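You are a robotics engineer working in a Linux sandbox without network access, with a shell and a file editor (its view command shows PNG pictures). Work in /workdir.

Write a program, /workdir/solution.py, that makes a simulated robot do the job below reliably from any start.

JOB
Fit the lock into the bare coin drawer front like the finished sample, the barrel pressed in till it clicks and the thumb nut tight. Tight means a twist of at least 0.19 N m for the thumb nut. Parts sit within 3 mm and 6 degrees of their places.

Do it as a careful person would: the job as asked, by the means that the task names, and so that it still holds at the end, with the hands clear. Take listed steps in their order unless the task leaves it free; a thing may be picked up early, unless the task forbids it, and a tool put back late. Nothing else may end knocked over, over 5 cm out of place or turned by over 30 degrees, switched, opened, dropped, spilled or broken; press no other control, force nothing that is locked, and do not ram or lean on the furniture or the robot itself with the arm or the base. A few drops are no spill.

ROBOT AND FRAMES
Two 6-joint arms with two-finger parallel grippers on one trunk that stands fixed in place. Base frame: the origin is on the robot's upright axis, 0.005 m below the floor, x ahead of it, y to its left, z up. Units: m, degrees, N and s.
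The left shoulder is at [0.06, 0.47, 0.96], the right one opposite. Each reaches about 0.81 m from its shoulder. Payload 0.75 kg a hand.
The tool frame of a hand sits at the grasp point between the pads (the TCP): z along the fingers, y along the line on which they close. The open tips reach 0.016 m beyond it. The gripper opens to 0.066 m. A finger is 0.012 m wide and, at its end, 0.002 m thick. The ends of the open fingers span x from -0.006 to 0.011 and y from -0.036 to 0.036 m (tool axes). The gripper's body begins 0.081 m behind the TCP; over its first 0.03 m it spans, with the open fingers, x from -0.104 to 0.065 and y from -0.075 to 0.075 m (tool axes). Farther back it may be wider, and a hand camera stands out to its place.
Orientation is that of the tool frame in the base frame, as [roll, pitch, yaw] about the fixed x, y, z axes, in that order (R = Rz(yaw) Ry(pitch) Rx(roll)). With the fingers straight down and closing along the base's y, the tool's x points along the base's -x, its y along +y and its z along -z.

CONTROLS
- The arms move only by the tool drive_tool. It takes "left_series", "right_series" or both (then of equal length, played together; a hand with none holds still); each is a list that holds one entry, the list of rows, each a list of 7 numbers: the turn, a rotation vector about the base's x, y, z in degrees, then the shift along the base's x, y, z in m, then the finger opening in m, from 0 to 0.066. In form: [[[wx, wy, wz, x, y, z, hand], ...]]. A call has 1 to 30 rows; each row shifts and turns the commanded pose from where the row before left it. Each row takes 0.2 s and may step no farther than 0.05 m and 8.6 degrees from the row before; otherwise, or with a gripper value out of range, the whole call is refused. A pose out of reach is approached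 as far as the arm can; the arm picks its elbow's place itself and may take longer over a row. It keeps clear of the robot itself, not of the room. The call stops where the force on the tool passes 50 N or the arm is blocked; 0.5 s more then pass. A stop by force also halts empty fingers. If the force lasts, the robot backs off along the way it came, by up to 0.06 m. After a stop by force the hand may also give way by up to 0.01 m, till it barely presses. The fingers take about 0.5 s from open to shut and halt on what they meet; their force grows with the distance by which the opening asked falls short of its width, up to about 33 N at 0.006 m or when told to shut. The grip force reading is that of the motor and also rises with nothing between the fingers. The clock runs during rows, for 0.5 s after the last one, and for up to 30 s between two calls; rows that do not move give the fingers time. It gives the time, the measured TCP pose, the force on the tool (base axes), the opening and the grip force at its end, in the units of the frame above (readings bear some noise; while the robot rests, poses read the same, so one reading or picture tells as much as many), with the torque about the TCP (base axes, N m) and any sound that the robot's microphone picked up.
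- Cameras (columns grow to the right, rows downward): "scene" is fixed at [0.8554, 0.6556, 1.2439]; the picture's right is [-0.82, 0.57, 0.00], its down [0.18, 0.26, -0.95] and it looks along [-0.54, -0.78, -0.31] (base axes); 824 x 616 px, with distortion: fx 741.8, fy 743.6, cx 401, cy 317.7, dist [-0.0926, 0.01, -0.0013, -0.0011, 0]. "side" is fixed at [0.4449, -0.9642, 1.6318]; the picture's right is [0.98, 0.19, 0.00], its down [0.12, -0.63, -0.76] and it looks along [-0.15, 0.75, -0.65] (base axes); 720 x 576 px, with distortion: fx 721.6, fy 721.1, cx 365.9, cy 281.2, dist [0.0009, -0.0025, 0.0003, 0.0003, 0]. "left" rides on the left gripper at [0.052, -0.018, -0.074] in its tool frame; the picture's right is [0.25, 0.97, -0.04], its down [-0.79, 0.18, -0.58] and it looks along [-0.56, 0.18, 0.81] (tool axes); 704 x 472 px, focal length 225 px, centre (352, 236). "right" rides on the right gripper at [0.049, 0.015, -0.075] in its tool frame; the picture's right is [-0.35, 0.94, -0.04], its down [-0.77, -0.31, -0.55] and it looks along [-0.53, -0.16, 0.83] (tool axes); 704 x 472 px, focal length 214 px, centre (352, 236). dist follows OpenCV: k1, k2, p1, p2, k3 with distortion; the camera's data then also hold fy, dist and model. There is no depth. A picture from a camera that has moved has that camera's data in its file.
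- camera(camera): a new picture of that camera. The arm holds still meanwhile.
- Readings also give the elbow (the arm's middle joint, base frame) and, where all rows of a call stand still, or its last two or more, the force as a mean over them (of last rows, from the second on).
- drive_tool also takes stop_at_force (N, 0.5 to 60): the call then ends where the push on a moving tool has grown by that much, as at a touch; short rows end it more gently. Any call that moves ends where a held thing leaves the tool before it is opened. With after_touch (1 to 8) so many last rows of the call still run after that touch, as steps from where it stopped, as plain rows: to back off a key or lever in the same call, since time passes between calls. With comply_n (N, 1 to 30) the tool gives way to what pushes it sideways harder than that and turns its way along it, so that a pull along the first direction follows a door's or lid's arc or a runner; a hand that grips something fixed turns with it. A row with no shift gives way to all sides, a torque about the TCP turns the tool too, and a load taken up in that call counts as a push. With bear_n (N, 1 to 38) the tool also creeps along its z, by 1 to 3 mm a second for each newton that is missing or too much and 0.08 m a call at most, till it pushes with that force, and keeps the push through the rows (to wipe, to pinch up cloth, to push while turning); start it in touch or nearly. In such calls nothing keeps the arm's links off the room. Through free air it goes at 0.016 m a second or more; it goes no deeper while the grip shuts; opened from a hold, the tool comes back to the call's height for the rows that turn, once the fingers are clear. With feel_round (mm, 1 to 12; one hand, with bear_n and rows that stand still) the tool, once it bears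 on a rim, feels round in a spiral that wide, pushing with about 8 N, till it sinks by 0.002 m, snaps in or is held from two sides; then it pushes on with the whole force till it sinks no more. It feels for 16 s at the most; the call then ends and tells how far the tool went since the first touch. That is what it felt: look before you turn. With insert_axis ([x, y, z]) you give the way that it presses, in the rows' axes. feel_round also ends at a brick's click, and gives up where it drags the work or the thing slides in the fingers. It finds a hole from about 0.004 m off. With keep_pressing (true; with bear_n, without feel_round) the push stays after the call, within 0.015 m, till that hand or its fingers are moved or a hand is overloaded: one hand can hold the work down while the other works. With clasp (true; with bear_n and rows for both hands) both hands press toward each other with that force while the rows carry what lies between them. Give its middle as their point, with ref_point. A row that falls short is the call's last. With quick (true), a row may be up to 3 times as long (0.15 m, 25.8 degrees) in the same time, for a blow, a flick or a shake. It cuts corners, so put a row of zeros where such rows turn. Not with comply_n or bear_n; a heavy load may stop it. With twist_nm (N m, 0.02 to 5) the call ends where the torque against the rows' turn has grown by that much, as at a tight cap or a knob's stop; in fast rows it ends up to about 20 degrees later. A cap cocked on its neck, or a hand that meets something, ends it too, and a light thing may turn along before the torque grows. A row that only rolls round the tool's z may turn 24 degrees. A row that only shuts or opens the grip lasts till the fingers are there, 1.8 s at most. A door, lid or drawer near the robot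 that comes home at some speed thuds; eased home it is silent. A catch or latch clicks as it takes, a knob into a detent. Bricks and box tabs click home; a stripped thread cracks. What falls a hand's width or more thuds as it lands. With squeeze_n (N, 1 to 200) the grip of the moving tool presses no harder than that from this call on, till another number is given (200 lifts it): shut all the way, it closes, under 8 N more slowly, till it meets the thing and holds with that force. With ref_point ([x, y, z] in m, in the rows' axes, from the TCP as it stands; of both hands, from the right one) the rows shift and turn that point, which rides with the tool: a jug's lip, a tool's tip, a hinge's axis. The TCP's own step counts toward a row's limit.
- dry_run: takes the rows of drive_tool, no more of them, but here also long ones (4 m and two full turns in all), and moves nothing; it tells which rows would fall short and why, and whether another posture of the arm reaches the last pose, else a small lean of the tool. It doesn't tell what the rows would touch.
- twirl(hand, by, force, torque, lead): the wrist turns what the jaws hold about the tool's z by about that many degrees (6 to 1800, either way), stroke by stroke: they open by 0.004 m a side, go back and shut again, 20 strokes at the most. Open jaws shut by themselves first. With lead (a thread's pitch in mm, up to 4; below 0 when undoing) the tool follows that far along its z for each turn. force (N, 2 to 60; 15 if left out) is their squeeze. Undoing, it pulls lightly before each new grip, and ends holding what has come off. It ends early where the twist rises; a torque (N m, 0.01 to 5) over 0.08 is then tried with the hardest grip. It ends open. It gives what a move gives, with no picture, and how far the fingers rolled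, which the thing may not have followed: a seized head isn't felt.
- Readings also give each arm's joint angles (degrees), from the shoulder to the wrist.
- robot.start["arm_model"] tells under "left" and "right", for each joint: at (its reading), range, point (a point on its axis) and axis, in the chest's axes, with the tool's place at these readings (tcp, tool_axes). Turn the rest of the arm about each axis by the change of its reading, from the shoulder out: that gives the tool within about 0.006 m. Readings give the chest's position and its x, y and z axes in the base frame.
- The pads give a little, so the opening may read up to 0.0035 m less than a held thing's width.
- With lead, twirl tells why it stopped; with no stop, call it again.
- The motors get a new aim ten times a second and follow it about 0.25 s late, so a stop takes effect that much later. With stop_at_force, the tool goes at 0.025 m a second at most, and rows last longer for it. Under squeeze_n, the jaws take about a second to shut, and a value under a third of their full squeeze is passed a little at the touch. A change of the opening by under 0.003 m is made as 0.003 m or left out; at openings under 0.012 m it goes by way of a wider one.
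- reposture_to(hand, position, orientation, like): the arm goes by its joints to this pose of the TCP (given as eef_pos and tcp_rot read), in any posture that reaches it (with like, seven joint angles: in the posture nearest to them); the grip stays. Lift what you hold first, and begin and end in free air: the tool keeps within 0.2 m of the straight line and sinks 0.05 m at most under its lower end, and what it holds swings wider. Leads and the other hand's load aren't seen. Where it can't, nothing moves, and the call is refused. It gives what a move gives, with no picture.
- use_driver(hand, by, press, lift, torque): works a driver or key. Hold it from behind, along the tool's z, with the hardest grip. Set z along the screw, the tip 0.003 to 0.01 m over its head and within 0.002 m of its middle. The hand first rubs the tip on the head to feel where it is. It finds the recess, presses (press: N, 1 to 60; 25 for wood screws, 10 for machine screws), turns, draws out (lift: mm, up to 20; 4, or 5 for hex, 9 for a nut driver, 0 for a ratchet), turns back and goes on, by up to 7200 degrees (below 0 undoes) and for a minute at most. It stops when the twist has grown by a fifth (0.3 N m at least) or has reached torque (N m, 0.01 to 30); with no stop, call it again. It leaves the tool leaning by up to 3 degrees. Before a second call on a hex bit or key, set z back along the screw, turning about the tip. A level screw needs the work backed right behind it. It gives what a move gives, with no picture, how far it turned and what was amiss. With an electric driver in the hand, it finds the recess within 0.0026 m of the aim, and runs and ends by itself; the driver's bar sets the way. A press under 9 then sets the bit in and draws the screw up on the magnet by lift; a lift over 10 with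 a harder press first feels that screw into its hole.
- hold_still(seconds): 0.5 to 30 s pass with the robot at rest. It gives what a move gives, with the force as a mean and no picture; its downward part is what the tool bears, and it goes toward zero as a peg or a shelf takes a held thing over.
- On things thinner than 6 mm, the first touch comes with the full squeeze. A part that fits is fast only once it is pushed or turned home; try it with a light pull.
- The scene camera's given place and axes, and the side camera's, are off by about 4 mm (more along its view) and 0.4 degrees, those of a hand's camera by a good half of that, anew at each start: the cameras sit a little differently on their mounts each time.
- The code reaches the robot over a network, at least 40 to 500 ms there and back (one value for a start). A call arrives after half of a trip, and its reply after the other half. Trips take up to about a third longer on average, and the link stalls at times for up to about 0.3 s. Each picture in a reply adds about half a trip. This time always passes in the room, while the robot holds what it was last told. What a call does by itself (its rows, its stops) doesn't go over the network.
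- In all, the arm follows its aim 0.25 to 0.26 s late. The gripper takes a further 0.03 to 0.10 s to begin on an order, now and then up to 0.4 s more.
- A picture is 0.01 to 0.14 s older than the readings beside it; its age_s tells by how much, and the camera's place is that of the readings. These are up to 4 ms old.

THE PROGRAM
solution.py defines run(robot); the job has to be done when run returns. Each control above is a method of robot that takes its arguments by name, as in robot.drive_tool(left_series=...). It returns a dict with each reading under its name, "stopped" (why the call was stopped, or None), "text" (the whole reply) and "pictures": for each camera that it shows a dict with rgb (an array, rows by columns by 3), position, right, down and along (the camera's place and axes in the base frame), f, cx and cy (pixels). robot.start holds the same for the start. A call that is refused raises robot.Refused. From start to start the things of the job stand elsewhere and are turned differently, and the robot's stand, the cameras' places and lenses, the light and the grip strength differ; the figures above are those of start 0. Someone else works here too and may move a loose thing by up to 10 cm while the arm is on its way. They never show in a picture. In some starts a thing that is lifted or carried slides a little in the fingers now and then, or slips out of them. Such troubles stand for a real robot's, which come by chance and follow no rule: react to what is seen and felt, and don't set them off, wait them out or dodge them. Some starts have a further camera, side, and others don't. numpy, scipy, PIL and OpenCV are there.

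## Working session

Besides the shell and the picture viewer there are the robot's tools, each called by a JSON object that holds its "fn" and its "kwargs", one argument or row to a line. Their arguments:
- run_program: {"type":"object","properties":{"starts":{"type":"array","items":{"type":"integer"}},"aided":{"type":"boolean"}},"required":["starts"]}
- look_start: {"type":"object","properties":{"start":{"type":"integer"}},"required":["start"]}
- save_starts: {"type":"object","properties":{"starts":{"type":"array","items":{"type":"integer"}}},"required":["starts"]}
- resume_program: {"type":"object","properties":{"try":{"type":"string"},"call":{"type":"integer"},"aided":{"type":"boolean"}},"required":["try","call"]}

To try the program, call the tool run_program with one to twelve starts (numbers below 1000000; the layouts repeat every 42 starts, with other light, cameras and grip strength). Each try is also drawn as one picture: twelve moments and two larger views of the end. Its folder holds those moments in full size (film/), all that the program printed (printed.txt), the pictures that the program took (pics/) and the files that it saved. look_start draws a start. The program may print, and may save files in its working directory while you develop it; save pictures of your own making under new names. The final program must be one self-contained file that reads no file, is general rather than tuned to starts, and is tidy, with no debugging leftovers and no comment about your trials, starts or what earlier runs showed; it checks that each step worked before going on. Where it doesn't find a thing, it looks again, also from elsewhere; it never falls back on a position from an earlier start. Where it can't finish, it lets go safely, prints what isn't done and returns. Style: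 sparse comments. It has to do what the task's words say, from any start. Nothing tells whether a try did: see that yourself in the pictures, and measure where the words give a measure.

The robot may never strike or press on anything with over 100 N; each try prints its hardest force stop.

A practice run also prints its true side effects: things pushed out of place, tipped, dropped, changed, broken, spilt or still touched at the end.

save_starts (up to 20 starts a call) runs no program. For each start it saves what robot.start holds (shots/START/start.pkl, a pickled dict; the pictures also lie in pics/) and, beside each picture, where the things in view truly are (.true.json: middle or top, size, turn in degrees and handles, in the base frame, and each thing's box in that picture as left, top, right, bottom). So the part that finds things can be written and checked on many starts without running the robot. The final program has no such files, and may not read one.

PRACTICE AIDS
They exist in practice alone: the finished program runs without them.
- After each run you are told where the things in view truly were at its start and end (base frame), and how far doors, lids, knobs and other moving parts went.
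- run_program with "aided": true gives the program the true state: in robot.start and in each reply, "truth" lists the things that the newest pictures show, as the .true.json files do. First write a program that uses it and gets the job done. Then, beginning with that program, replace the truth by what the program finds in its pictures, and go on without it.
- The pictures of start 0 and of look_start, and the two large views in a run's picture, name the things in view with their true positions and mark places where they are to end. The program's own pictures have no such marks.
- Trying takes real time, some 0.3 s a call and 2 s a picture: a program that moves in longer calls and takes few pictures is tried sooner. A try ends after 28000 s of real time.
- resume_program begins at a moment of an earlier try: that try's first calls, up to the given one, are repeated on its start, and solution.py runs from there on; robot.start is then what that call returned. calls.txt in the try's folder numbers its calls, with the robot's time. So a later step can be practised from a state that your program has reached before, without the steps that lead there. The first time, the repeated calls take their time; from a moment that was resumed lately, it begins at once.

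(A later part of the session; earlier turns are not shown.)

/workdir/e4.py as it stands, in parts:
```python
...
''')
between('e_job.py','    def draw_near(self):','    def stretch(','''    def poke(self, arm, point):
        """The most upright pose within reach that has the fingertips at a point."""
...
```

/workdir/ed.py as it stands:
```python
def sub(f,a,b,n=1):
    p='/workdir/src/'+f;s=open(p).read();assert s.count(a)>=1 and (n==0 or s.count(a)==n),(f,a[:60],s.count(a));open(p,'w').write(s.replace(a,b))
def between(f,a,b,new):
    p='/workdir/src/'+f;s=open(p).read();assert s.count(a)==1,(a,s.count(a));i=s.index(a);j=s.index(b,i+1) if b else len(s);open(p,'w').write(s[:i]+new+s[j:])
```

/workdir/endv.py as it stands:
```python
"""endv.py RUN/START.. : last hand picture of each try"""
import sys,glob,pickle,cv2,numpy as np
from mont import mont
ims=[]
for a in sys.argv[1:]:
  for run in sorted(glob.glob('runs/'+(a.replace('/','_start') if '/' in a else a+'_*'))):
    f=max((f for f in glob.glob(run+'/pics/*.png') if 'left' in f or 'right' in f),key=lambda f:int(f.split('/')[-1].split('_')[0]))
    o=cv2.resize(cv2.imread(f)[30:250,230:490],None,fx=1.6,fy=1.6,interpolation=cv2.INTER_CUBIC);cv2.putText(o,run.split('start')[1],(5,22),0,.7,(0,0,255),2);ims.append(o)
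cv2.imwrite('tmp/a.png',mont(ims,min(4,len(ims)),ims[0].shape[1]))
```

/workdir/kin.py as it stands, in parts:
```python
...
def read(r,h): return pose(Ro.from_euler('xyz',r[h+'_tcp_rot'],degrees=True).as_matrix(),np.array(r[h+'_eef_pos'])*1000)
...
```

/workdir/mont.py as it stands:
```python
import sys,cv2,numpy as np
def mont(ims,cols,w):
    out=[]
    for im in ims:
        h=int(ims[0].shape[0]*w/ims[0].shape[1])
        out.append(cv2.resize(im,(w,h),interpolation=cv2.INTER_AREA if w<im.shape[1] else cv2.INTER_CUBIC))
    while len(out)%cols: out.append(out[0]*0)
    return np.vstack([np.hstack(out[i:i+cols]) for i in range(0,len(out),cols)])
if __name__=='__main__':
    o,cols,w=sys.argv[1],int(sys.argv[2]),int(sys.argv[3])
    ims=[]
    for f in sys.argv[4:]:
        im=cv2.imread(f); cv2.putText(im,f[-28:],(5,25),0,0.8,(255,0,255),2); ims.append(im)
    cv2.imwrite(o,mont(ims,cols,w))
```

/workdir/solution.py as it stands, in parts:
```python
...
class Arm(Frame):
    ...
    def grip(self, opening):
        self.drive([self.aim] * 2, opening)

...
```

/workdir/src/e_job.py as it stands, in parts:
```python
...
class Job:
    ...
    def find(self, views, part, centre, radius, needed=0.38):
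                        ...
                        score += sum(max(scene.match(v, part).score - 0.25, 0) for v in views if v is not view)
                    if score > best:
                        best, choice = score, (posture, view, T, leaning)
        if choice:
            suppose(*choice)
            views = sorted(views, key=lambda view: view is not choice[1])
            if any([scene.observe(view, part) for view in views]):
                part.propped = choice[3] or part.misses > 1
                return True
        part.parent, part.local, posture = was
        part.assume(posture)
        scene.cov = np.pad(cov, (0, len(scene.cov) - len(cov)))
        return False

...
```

View /workdir/tmp/a.png

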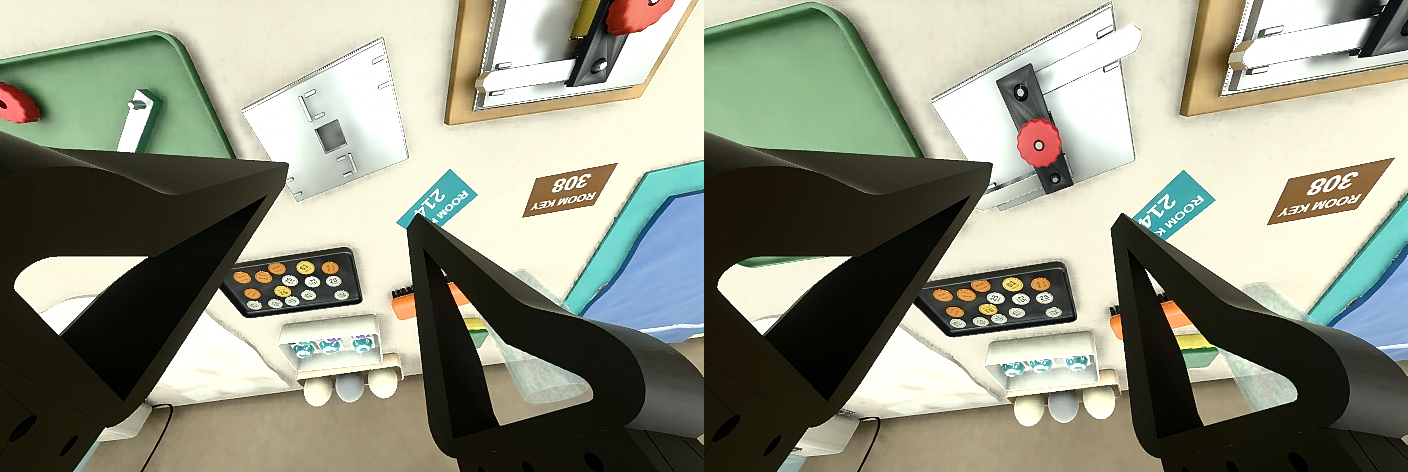

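```bash
cd /workdir; cat > fin.sh <<'E'
#!/bin/bash
cd /workdir; cat src/[a-z]_*.py > solution.py; python -m py_compile solution.py && wc -l solution.py && md5sum solution.py
E
chmod +x fin.sh; ./fin.sh; head -32 solution.py; grep -n "#" src/a_geo.py src/b_vision.py | cut -c1-170; grep -nE "open\(|pickle|truth|print\(|import " solution.py; awk 'length>120' solution.py; python - <<'E'
import ast,collections,re
s=open('/workdir/solution.py').read();t=ast.parse(s)
names=[n.name for n in ast.walk(t) if isinstance(n,(ast.FunctionDef,ast.ClassDef))]+[x.id for n in t.body if isinstance(n,ast.Assign) for g in n.targets for x in ast.walk(g) if isinstance(x,ast.Name)]
print('unused:',[n for n in set(names) if len(re.findall(r'\b'+n+r'\b',s))<2])
for f in ast.walk(t):
    if isinstance(f,ast.FunctionDef):
        st={n.id for n in ast.walk(f) if isinstance(n,ast.Name) and isinstance(n.ctx,ast.Store)}|{a.arg for a in f.args.args};ld={n.id for n in ast.walk(f) if isinstance(n,ast.Name) and isinstance(n.ctx,ast.Load)}
        if st-ld-{'_','self'}: print(f.name,st-ld-{'_','self'})
E
```

```text
1992 solution.py
6a7c51dc6e2e2da1e0910f5120603995  solution.py
"""Fit the lock into the coin drawer front: barrel, two bars, cam and thumb nut.

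Outline models of the parts are matched to the pictures. A Kalman filter over these
matches holds the parts' poses together with the errors of the arms and cameras.
Lengths are in mm and angles in radians.
"""
from collections import namedtuple
from itertools import product

import cv2
import numpy as np
from scipy.ndimage import maximum_filter1d
from scipy.spatial import ConvexHull
from scipy.spatial.transform import Rotation

DEG = np.pi / 180
UP = np.array([0.0, 0.0, 1.0])
norm = np.linalg.norm

# The lock's design at nominal size; its true scale is measured.
PLATE_TOP = 12.0
HOLE_FLOOR = 4.5
LUG_TOP = 16.5
GUIDE_Y = 27.2
PIN_X = -31.1
PIN_TOP = 21.4
PIN_WIDTH = 5.8
BAR_TOP = 11.0
SHOULDER = 19.2
BOSS_TOP = 24.8
STUD_TOP = 40.0
CAM_TOP = 5.6
src/a_geo.py:20:# The lock's design at nominal size; its true scale is measured.
src/a_geo.py:45:# ---------------------------------------------------------------- geometry
src/a_geo.py:124:        self.samples = np.zeros((0, 7))  # point, half step along the edge, free margin needed
src/b_vision.py:3:# ---------------------------------------------------------------- pictures
7:from collections import namedtuple
8:from itertools import product
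10:import cv2
11:import numpy as np
12:from scipy.ndimage import maximum_filter1d
13:from scipy.spatial import ConvexHull
14:from scipy.spatial.transform import Rotation
536:    def footprint(self):
1163:        foot = apply(self.table.world() @ T, part.footprint())
1288:        self.bare = np.r_[self.bare, apply(self.scene.sized(self.front), self.front.footprint())[:, :2]]
1400:        cost = self.crowding(spread_over(poses, part.footprint()[::2]), part, room + 12 * part.tipped)
1515:        foot = apply(self.scene.sized(part), part.footprint())
1535:        foot = apply(self.scene.sized(self.front), self.front.footprint())
1985:        print("The lock is fitted and its nut is tight.")
1988:        print(f"Stopped: {reason}. Still to do:", ", ".join(left + ["check the lock against the sample"]))
1992:        print(f"The hands could not be taken clear: {reason}")
unused: []
```

{"fn": "run_program", "kwargs": {
  "starts": [144,145,148,150,151,152,153,154,155,156,157,159]
}}

```text
start 144: the program ran to its end; ended at 1172 s after 934 calls; force stops 0; side effects: none; picture: runs/036_start144/film.png
truly, at the start (base frame, m): bare coin drawer front middle [0.436, 0.151, 0.875], turned -74.0 degrees; locking bar middle [0.391, -0.052, 0.881], turned -84.0 degrees; locking bar middle [0.455, -0.073, 0.881], turned 10.0 degrees; lock cam middle [0.443, -0.213, 0.882], turned -114.0 degrees; lock barrel middle [0.461, -0.149, 0.89], turned 178.0 degrees; thumb nut middle [0.384, -0.142, 0.877], turned -42.0 degrees; green parts tray middle [0.43, -0.129, 0.874], turned -82.0 degrees; lock sample middle [0.364, 0.341, 0.893], turned -74.0 degrees; room key card middle [0.544, 0.209, 0.867], turned -74.0 degrees; dollar coin middle [0.582, 0.063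, 0.872], turned 126.0 degrees; laundry token middle [0.586, 0.097, 0.871], turned -177.0 degrees; laundry token middle [0.578, 0.023, 0.871], turned 111.0 degrees; laundry token middle [0.591, -0.03, 0.871], turned 105.0 degrees; room key card middle [0.532, 0.318, 0.867], turned -128.0 degrees; laundry token middle [0.594, -0.001, 0.871], turned -108.0 degrees; quarter coin middle [0.606, 0.034, 0.871], turned 141.0 degrees
truly, at the end (base frame, m): bare coin drawer front middle [0.424, 0.155, 0.875], turned -105.0 degrees; locking bar middle [0.407, 0.191, 0.888], turned 75.0 degrees; locking bar middle [0.44, 0.119, 0.888], turned -105.0 degrees; lock cam middle [0.424, 0.154, 0.892], turned -106.0 degrees; lock barrel middle [0.424, 0.155, 0.89], turned -106.0 degrees; thumb nut middle [0.424, 0.155, 0.901], turned -31.0 degrees; lock sample middle [0.364, 0.341, 0.893], turned -74.0 degrees; room key card middle [0.532, 0.318, 0.867], turned -128.0 degrees; green parts tray middle [0.432, -0.127, 0.874], turned -83.0 degrees; room key card middle [0.544, 0.209, 0.867], turned -74.0 degrees; dosing cup middle [0.615, 0.417, 0.902], turned 48.0 degrees
The lock is fitted and its nut is tight.

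start 145: the program ran to its end; ended at 1010 s after 716 calls; force stops 0; side effects: none; picture: runs/036_start145/film.png
truly, at the start (base frame, m): bare coin drawer front middle [0.407, 0.121, 0.862], turned -97.0 degrees; locking bar middle [0.38, -0.125, 0.868], turned 115.0 degrees; locking bar middle [0.431, -0.123, 0.868], turned 139.0 degrees; lock cam middle [0.397, -0.246, 0.867], turned 78.0 degrees; lock barrel middle [0.445, -0.176, 0.877], turned 139.0 degrees; thumb nut middle [0.349, -0.155, 0.864], turned 98.0 degrees; green parts tray middle [0.398, -0.161, 0.859], turned -94.0 degrees; lock sample middle [0.433, 0.341, 0.882], turned -96.0 degrees; room key card middle [0.594, 0.143, 0.853], turned -136.0 degrees; laundry token middle [0.58, -0.067, 0.858], turned 91.0 degrees; dollar coin middle [0.597, -0.034, 0.858], turned 106.0 degrees; laundry token middle [0.575, -0.12, 0.858], turned 86.0 degrees; laundry token middle [0.612, -0.005, 0.858], turned 163.0 degrees; laundry token middle [0.588, -0.094, 0.858], turned -128.0 degrees; quarter coin middle [0.612, -0.067, 0.858], turned 121.0 degrees; quarter coin middle [0.629, -0.041, 0.858], turned -1.0 degrees
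truly, at the end (base frame, m): bare coin drawer front middle [0.405, 0.123, 0.862], turned -137.0 degrees; locking bar middle [0.401, 0.08, 0.876], turned -137.0 degrees; locking bar middle [0.41, 0.166, 0.876], turned 44.0 degrees; lock cam middle [0.406, 0.123, 0.88], turned -139.0 degrees; lock barrel middle [0.405, 0.123, 0.878], turned -139.0 degrees; thumb nut middle [0.405, 0.123, 0.891], turned -134.0 degrees; lock sample middle [0.433, 0.341, 0.882], turned -96.0 degrees; green parts tray middle [0.403, -0.156, 0.859], turned -94.0 degrees; room key card middle [0.629, 0.306, 0.853], turned -157.0 degrees; laundry token middle [0.575, -0.12, 0.858], turned 86.0 degrees; room key card middle [0.594, 0.143, 0.853], turned -136.0 degrees
The lock is fitted and its nut is tight.

start 148: the program ran to its end; ended at 910 s after 774 calls; force stops 0; side effects: none; picture: runs/036_start148/film.png
truly, at the start (base frame, m): bare coin drawer front middle [0.389, 0.155, 0.873], turned -82.0 degrees; locking bar middle [0.417, -0.071, 0.879], turned -71.0 degrees; locking bar middle [0.485, -0.042, 0.879], turned 156.0 degrees; lock cam middle [0.461, -0.207, 0.88], turned -104.0 degrees; lock barrel middle [0.474, -0.151, 0.888], turned 21.0 degrees; thumb nut middle [0.408, -0.147, 0.875], turned -129.0 degrees; lock sample middle [0.384, 0.356, 0.891], turned -94.0 degrees; green parts tray middle [0.456, -0.121, 0.872], turned -85.0 degrees; dollar coin middle [0.624, 0.039, 0.869], turned 122.0 degrees; laundry token middle [0.631, 0.072, 0.869], turned 179.0 degrees; laundry token middle [0.617, 0.001, 0.869], turned 107.0 degrees; laundry token middle [0.632, -0.023, 0.869], turned -112.0 degrees; quarter coin middle [0.647, 0.01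, 0.869], turned 137.0 degrees; laundry token middle [0.627, -0.052, 0.869], turned 101.0 degrees; room key card middle [0.622, 0.266, 0.865], turned -115.0 degrees; quarter coin middle [0.656, 0.041, 0.869], turned 15.0 degrees
truly, at the end (base frame, m): bare coin drawer front middle [0.397, 0.154, 0.873], turned -90.0 degrees; locking bar middle [0.423, 0.124, 0.886], turned -90.0 degrees; locking bar middle [0.371, 0.184, 0.886], turned 90.0 degrees; lock cam middle [0.397, 0.154, 0.89], turned 89.0 degrees; lock barrel middle [0.397, 0.153, 0.888], turned 87.0 degrees; thumb nut middle [0.397, 0.153, 0.899], turned -32.0 degrees; lock sample middle [0.384, 0.356, 0.891], turned -94.0 degrees; room key card middle [0.573, 0.394, 0.865], turned -116.0 degrees; green parts tray middle [0.463, -0.112, 0.872], turned -85.0 degrees; room key card middle [0.622, 0.266, 0.865], turned -115.0 degrees; dosing cup middle [0.686, 0.365, 0.899], turned 122.0 degrees
The lock is fitted and its nut is tight.

start 150: the program ran to its end; ended at 846 s after 739 calls; force stops 0; side effects: none; picture: runs/036_start150/film.png
truly, at the start (base frame, m): bare coin drawer front middle [0.439, 0.191, 0.863], turned -77.0 degrees; locking bar middle [0.434, 0.029, 0.869], turned 64.0 degrees; locking bar middle [0.49, -0.031, 0.869], turned -16.0 degrees; lock cam middle [0.444, -0.148, 0.869], turned 59.0 degrees; lock barrel middle [0.463, -0.092, 0.878], turned -43.0 degrees; thumb nut middle [0.41, -0.062, 0.865], turned -13.0 degrees; lock sample middle [0.41, 0.434, 0.881], turned -62.0 degrees; room key card middle [0.589, 0.277, 0.855], turned -76.0 degrees; laundry token middle [0.629, 0.142, 0.86], turned 177.0 degrees; dollar coin middle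 [0.621, 0.111, 0.86], turned 120.0 degrees; room key card middle [0.595, 0.4, 0.855], turned -119.0 degrees; laundry token middle [0.613, 0.075, 0.86], turned 105.0 degrees; green parts tray middle [0.453, -0.061, 0.862], turned -98.0 degrees; quarter coin middle [0.659, 0.14, 0.86], turned 98.0 degrees; quarter coin middle [0.653, 0.111, 0.86], turned 12.0 degrees; quarter coin middle [0.643, 0.082, 0.86], turned 135.0 degrees
truly, at the end (base frame, m): bare coin drawer front middle [0.44, 0.192, 0.863], turned -78.0 degrees; locking bar middle [0.409, 0.214, 0.876], turned 102.0 degrees; locking bar middle [0.472, 0.167, 0.876], turned -78.0 degrees; lock cam middle [0.44, 0.191, 0.88], turned 103.0 degrees; lock barrel middle [0.44, 0.191, 0.878], turned 101.0 degrees; thumb nut middle [0.44, 0.191, 0.889], turned 106.0 degrees; lock sample middle [0.41, 0.434, 0.881], turned -62.0 degrees; room key card middle [0.595, 0.4, 0.855], turned -119.0 degrees; room key card middle [0.589, 0.277, 0.855], turned -76.0 degrees; green parts tray middle [0.453, -0.061, 0.862], turned -98.0 degrees
The lock is fitted and its nut is tight.

start 151: the program ran to its end; ended at 767 s after 679 calls; force stops 0; side effects: none; picture: runs/036_start151/film.png
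truly, at the start (base frame, m): bare coin drawer front middle [0.471, -0.01, 0.867], turned -138.0 degrees; locking bar middle [0.405, -0.219, 0.874], turned 18.0 degrees; locking bar middle [0.479, -0.211, 0.874], turned 56.0 degrees; lock cam middle [0.42, -0.347, 0.874], turned 56.0 degrees; lock barrel middle [0.47, -0.272, 0.883], turned 21.0 degrees; thumb nut middle [0.368, -0.287, 0.87], turned -179.0 degrees; green parts tray middle [0.426, -0.272, 0.866], turned -97.0 degrees; laundry token middle [0.62, -0.205, 0.863], turned 98.0 degrees; laundry token middle [0.627, -0.179, 0.863], turned -116.0 degrees; laundry token middle [0.615, -0.155, 0.863], turned 104.0 degrees; lock sample middle [0.467, 0.221, 0.887], turned -78.0 degrees; laundry token middle [0.658, -0.209, 0.863], turned -47.0 degrees; dollar coin middle [0.623, -0.119, 0.864], turned 118.0 degrees; quarter coin middle [0.644, -0.148, 0.863], turned 134.0 degrees; dollar coin middle [0.665, -0.166, 0.864], turned -84.0 degrees; coin tray middle [0.655, -0.148, 0.865], turned 87.0 degrees
truly, at the end (base frame, m): 
The lock is fitted and its nut is tight.

start 152: the program ran to its end; ended at 834 s after 693 calls; force stops 0; side effects: none; picture: runs/036_start152/film.png
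truly, at the start (base frame, m): bare coin drawer front middle [0.433, 0.145, 0.872], turned -108.0 degrees; locking bar middle [0.389, -0.036, 0.878], turned 142.0 degrees; locking bar middle [0.432, -0.001, 0.878], turned 128.0 degrees; lock cam middle [0.395, -0.161, 0.879], turned 75.0 degrees; lock barrel middle [0.431, -0.099, 0.888], turned -177.0 degrees; thumb nut middle [0.343, -0.105, 0.875], turned 175.0 degrees; green parts tray middle [0.406, -0.076, 0.871], turned -94.0 degrees; lock sample middle [0.403, 0.362, 0.892], turned -89.0 degrees; room key card middle [0.547, 0.227, 0.864], turned -26.0 degrees; laundry token middle [0.594, 0.059, 0.869], turned -172.0 degrees; dollar coin middle [0.592, 0.027, 0.869], turned 131.0 degrees; laundry token middle [0.591, -0.01, 0.869], turned 116.0 degrees; quarter coin middle [0.624, 0.063, 0.869], turned 109.0 degrees; room key card middle [0.557, 0.4, 0.864], turned -87.0 degrees; laundry token middle [0.608, -0.058, 0.869], turned 110.0 degrees; quarter coin middle [0.624, 0.034, 0.869], turned 24.0 degrees
truly, at the end (base frame, m): bare coin drawer front middle [0.432, 0.148, 0.872], turned -109.0 degrees; locking bar middle [0.416, 0.187, 0.886], turned 71.0 degrees; locking bar middle [0.447, 0.109, 0.886], turned -110.0 degrees; lock cam middle [0.432, 0.148, 0.89], turned -110.0 degrees; lock barrel middle [0.432, 0.148, 0.888], turned -22.0 degrees; thumb nut middle [0.432, 0.148, 0.901], turned 162.0 degrees; lock sample middle [0.403, 0.362, 0.892], turned -89.0 degrees; room key card middle [0.557, 0.4, 0.864], turned -87.0 degrees; room key card middle [0.547, 0.227, 0.864], turned -26.0 degrees; green parts tray middle [0.406, -0.076, 0.871], turned -94.0 degrees
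The lock is fitted and its nut is tight.

start 153: the program ran to its end; ended at 795 s after 676 calls; force stops 0; side effects: none; picture: runs/036_start153/film.png
truly, at the start (base frame, m): bare coin drawer front middle [0.402, 0.144, 0.874], turned -84.0 degrees; locking bar middle [0.366, -0.002, 0.88], turned -61.0 degrees; locking bar middle [0.439, -0.001, 0.88], turned 113.0 degrees; lock cam middle [0.435, -0.135, 0.881], turned 97.0 degrees; lock barrel middle [0.473, -0.066, 0.889], turned 160.0 degrees; thumb nut middle [0.386, -0.1, 0.877], turned 168.0 degrees; green parts tray middle [0.426, -0.057, 0.873], turned -85.0 degrees; lock sample middle [0.426, 0.406, 0.892], turned -95.0 degrees; room key card middle [0.559, 0.278, 0.866], turned -78.0 degrees; laundry token middle [0.607, 0.101, 0.871], turned -169.0 degrees; dollar coin middle [0.607, 0.069, 0.871], turned 134.0 degrees; laundry token middle [0.607, 0.031, 0.871], turned 119.0 degrees; laundry token middle [0.627, -0.018, 0.871], turned 113.0 degrees; laundry token middle [0.627, 0.011, 0.871], turned -100.0 degrees; quarter coin middle [0.637, 0.107, 0.871], turned 112.0 degrees; quarter coin middle [0.639, 0.077, 0.871], turned 26.0 degrees
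truly, at the end (base frame, m): bare coin drawer front middle [0.4, 0.152, 0.874], turned -128.0 degrees; locking bar middle [0.402, 0.113, 0.887], turned -128.0 degrees; locking bar middle [0.398, 0.191, 0.887], turned 52.0 degrees; lock cam middle [0.4, 0.152, 0.891], turned 53.0 degrees; lock barrel middle [0.4, 0.152, 0.889], turned 141.0 degrees; thumb nut middle [0.4, 0.152, 0.9], turned 7.0 degrees; lock sample middle [0.426, 0.406, 0.892], turned -95.0 degrees; room key card middle [0.571, 0.421, 0.866], turned -91.0 degrees; room key card middle [0.559, 0.278, 0.866], turned -78.0 degrees; green parts tray middle [0.434, -0.059, 0.873], turned -86.0 degrees
The lock is fitted and its nut is tight.

start 154: the program ran to its end; ended at 1111 s after 845 calls; force stops 0; side effects: none; picture: runs/036_start154/film.png
truly, at the start (base frame, m): bare coin drawer front middle [0.493, 0.133, 0.859], turned -85.0 degrees; locking bar middle [0.469, -0.042, 0.865], turned -138.0 degrees; locking bar middle [0.528, -0.07, 0.865], turned 39.0 degrees; lock cam middle [0.494, -0.181, 0.866], turned -94.0 degrees; lock barrel middle [0.518, -0.13, 0.875], turned 96.0 degrees; thumb nut middle [0.443, -0.121, 0.862], turned 166.0 degrees; lock sample middle [0.474, 0.3, 0.878], turned -79.0 degrees; green parts tray middle [0.507, -0.106, 0.858], turned -98.0 degrees; room key card middle [0.641, 0.23, 0.852], turned -92.0 degrees; laundry token middle [0.686, 0.062, 0.856], turned -177.0 degrees
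truly, at the end (base frame, m): bare coin drawer front middle [0.474, 0.142, 0.859], turned -139.0 degrees; locking bar middle [0.479, 0.182, 0.873], turned 41.0 degrees; locking bar middle [0.468, 0.102, 0.873], turned -139.0 degrees; lock cam middle [0.474, 0.141, 0.877], turned 40.0 degrees; lock barrel middle [0.474, 0.142, 0.874], turned 128.0 degrees; thumb nut middle [0.474, 0.142, 0.886], turned 116.0 degrees; lock sample middle [0.474, 0.3, 0.878], turned -79.0 degrees; green parts tray middle [0.507, -0.106, 0.858], turned -98.0 degrees; room key card middle [0.641, 0.23, 0.852], turned -92.0 degrees
The lock is fitted and its nut is tight.

start 155: the program ran to its end; ended at 901 s after 696 calls; force stops 0; side effects: none; picture: runs/036_start155/film.png
truly, at the start (base frame, m): bare coin drawer front middle [0.477, 0.181, 0.866], turned -104.0 degrees; locking bar middle [0.405, 0.022, 0.872], turned -133.0 degrees; locking bar middle [0.478, 0.027, 0.872], turned 86.0 degrees; lock cam middle [0.449, -0.121, 0.874], turned 95.0 degrees; lock barrel middle [0.478, -0.073, 0.881], turned -140.0 degrees; thumb nut middle [0.426, -0.031, 0.869], turned -32.0 degrees; green parts tray middle [0.453, -0.04, 0.866], turned -91.0 degrees; lock sample middle [0.423, 0.432, 0.884], turned -120.0 degrees; room key card middle [0.603, 0.31, 0.859], turned -119.0 degrees; dollar coin middle [0.626, 0.103, 0.863], turned 117.0 degrees; laundry token middle [0.616, 0.064, 0.863], turned 102.0 degrees; laundry token middle [0.636, 0.136, 0.863], turned 174.0 degrees; laundry token middle [0.628, 0.038, 0.863], turned -117.0 degrees; laundry token middle [0.62, 0.009, 0.863], turned 96.0 degrees; quarter coin middle [0.646, 0.071, 0.863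], turned 132.0 degrees; quarter coin middle [0.657, 0.102, 0.863], turned 9.0 degrees
truly, at the end (base frame, m): 
The lock is fitted and its nut is tight.

start 156: the program ran to its end; ended at 941 s after 829 calls; force stops 0; side effects: none; picture: runs/036_start156/film.png
truly, at the start (base frame, m): bare coin drawer front middle [0.446, 0.17, 0.866], turned -102.0 degrees; locking bar middle [0.407, -0.029, 0.872], turned 86.0 degrees; locking bar middle [0.466, -0.014, 0.872], turned -12.0 degrees; lock cam middle [0.447, -0.165, 0.873], turned 105.0 degrees; lock barrel middle [0.479, -0.09, 0.881], turned 20.0 degrees; thumb nut middle [0.4, -0.107, 0.869], turned -109.0 degrees; lock sample middle [0.418, 0.359, 0.885], turned -85.0 degrees; green parts tray middle [0.453, -0.083, 0.865], turned -94.0 degrees; room key card middle [0.58, 0.325, 0.859], turned -147.0 degrees; room key card middle [0.607, 0.23, 0.859], turned 157.0 degrees; laundry token middle [0.628, 0.069, 0.863], turned -178.0 degrees; dollar coin middle [0.623, 0.036, 0.863], turned 125.0 degrees; quarter coin middle [0.66, 0.07, 0.863], turned 103.0 degrees; laundry token middle [0.618, -0.002, 0.863], turned 110.0 degrees; laundry token middle [0.63, -0.054, 0.863], turned 104.0 degrees; quarter coin middle [0.657, 0.04, 0.863], turned 18.0 degrees
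truly, at the end (base frame, m): bare coin drawer front middle [0.442, 0.168, 0.866], turned -151.0 degrees; locking bar middle [0.456, 0.204, 0.879], turned 28.0 degrees; locking bar middle [0.429, 0.131, 0.879], turned -151.0 degrees; lock cam middle [0.443, 0.168, 0.883], turned -152.0 degrees; lock barrel middle [0.443, 0.168, 0.881], turned 28.0 degrees; thumb nut middle [0.443, 0.168, 0.893], turned 148.0 degrees; lock sample middle [0.418, 0.359, 0.885], turned -85.0 degrees; room key card middle [0.58, 0.325, 0.859], turned -147.0 degrees; green parts tray middle [0.455, -0.082, 0.865], turned -94.0 degrees; room key card middle [0.607, 0.23, 0.859], turned 157.0 degrees
The lock is fitted and its nut is tight.

start 157: the program ran to its end; ended at 987 s after 752 calls; force stops 0; side effects: none; picture: runs/036_start157/film.png
truly, at the start (base frame, m): 
truly, at the end (base frame, m): 
The lock is fitted and its nut is tight.

start 159: the program ran to its end; ended at 1057 s after 723 calls; force stops 0; side effects: none; picture: runs/036_start159/film.png
truly, at the start (base frame, m): bare coin drawer front middle [0.381, 0.107, 0.877], turned -78.0 degrees; locking bar middle [0.379, -0.063, 0.882], turned 26.0 degrees; locking bar middle [0.455, -0.07, 0.882], turned -84.0 degrees; lock cam middle [0.4, -0.197, 0.883], turned -102.0 degrees; lock barrel middle [0.451, -0.154, 0.892], turned 41.0 degrees; thumb nut middle [0.394, -0.124, 0.879], turned 101.0 degrees; green parts tray middle [0.41, -0.123, 0.875], turned -96.0 degrees; lock sample middle [0.371, 0.323, 0.896], turned -99.0 degrees; room key card middle [0.539, 0.172, 0.869], turned -96.0 degrees; room key card middle [0.53, 0.262, 0.869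], turned 84.0 degrees; laundry token middle [0.571, 0.032, 0.873], turned -167.0 degrees; dollar coin middle [0.573, -0.001, 0.873], turned 136.0 degrees; quarter coin middle [0.6, 0.039, 0.873], turned 113.0 degrees; laundry token middle [0.576, -0.04, 0.873], turned 121.0 degrees; quarter coin middle [0.603, 0.008, 0.873], turned 28.0 degrees; laundry token middle [0.597, -0.09, 0.873], turned 115.0 degrees
truly, at the end (base frame, m): bare coin drawer front middle [0.389, 0.109, 0.877], turned -104.0 degrees; locking bar middle [0.408, 0.072, 0.89], turned -104.0 degrees; locking bar middle [0.371, 0.145, 0.89], turned 76.0 degrees; lock cam middle [0.389, 0.109, 0.894], turned 76.0 degrees; lock barrel middle [0.389, 0.109, 0.892], turned 75.0 degrees; thumb nut middle [0.389, 0.109, 0.904], turned 23.0 degrees; lock sample middle [0.371, 0.323, 0.896], turned -99.0 degrees; room key card middle [0.53, 0.262, 0.869], turned 84.0 degrees; green parts tray middle [0.412, -0.121, 0.875], turned -97.0 degrees; room key card middle [0.539, 0.172, 0.869], turned -96.0 degrees
The lock is fitted and its nut is tight.
```

```bash
cd /workdir; cp solution.py old/final_036.py; python endv.py 036 2>&1 | tail -3; ls runs/036_start151; tail -3 runs/036_start151/calls.txt | cut -c1-300; cat runs/036_start151/printed.txt
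```

```text
calls.txt
film
film.png
pics
printed.txt
solution.py
677 762.9 s camera
678 764.4 s drive_tool
679 767.0 s drive_tool
The lock is fitted and its nut is tight.
```

View /workdir/tmp/a.png

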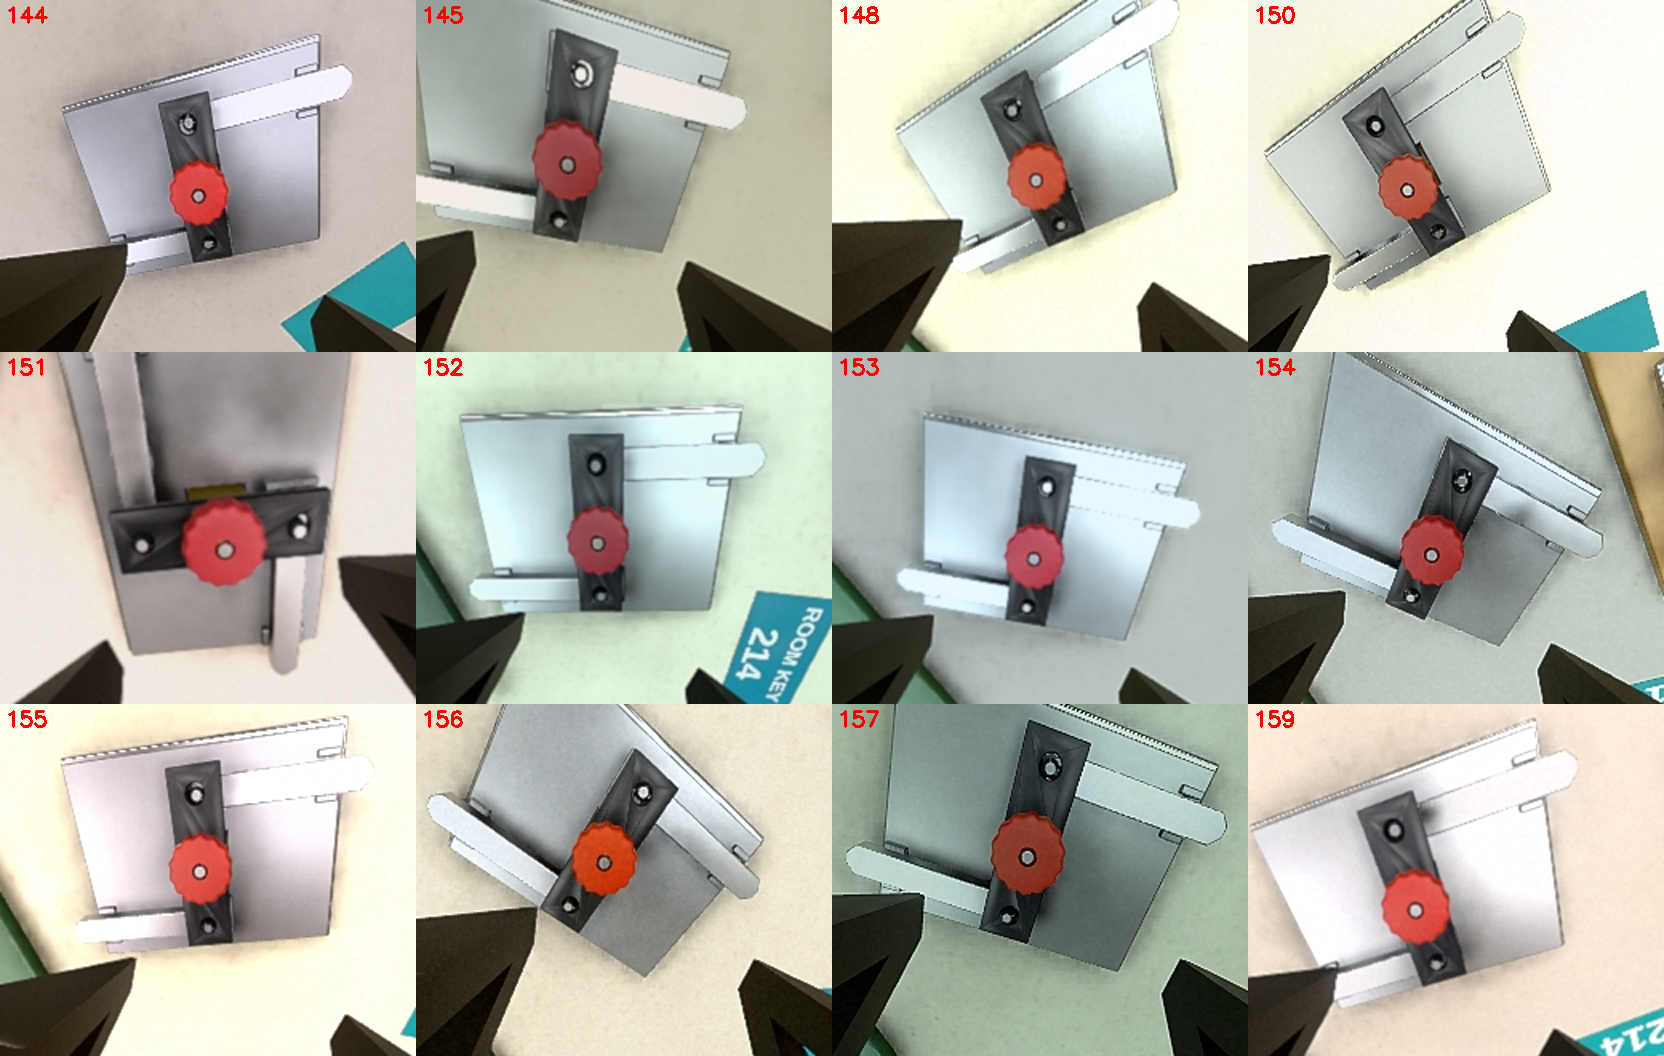

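```bash
cd /workdir; cat > e5.py <<'E'
from ed import *
sub('e_job.py','''            return True
        arm.grip(0)
        if arm.width > 1.5:
''','''            return True
        arm.grip(0)
        print(f"The {part.name} {'slid in' if arm.width > 1.5 else 'fell from'} the fingers and has to be taken again.")
        if arm.width > 1.5:
''')
sub('e_job.py','''print("The lock is fitted and its nut is tight.")''','''print(f"The lock is fitted: the barrel clicked home and the nut took {max(job.torques):.2f} N m.")''')
E
python e5.py; python fake.py 14 15 2>&1 | tail -4; ./fin.sh; awk 'length>120' solution.py; diff old/final_036.py solution.py; cp solution.py old/final_037.py
```

```text
The lock is fitted: the barrel clicked home and the nut took 0.42 N m.
14 438 4s Rp Ri Rp Ri Rp Ri Rp Ri Rp Ri ~x8
The lock is fitted: the barrel clicked home and the nut took 0.42 N m.
15 578 7s D[433.  49.]8 e51 Rp18 Rs18e95 Lp18 Li18 Rp18 Ri18 Rp Rse47 Lp18 Li18 Rp Rse47 Lp18 Li18 Rp24 Ri24 ~x8 D[439.  44.]16 e57
1993 solution.py
da341713c2734bee5f2463c524435b79  solution.py
1605a1606
>         print(f"The {part.name} {'slid in' if arm.width > 1.5 else 'fell from'} the fingers and has to be taken again.")
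1985c1986
<         print("The lock is fitted and its nut is tight.")
---
>         print(f"The lock is fitted: the barrel clicked home and the nut took {max(job.torques):.2f} N m.")
```

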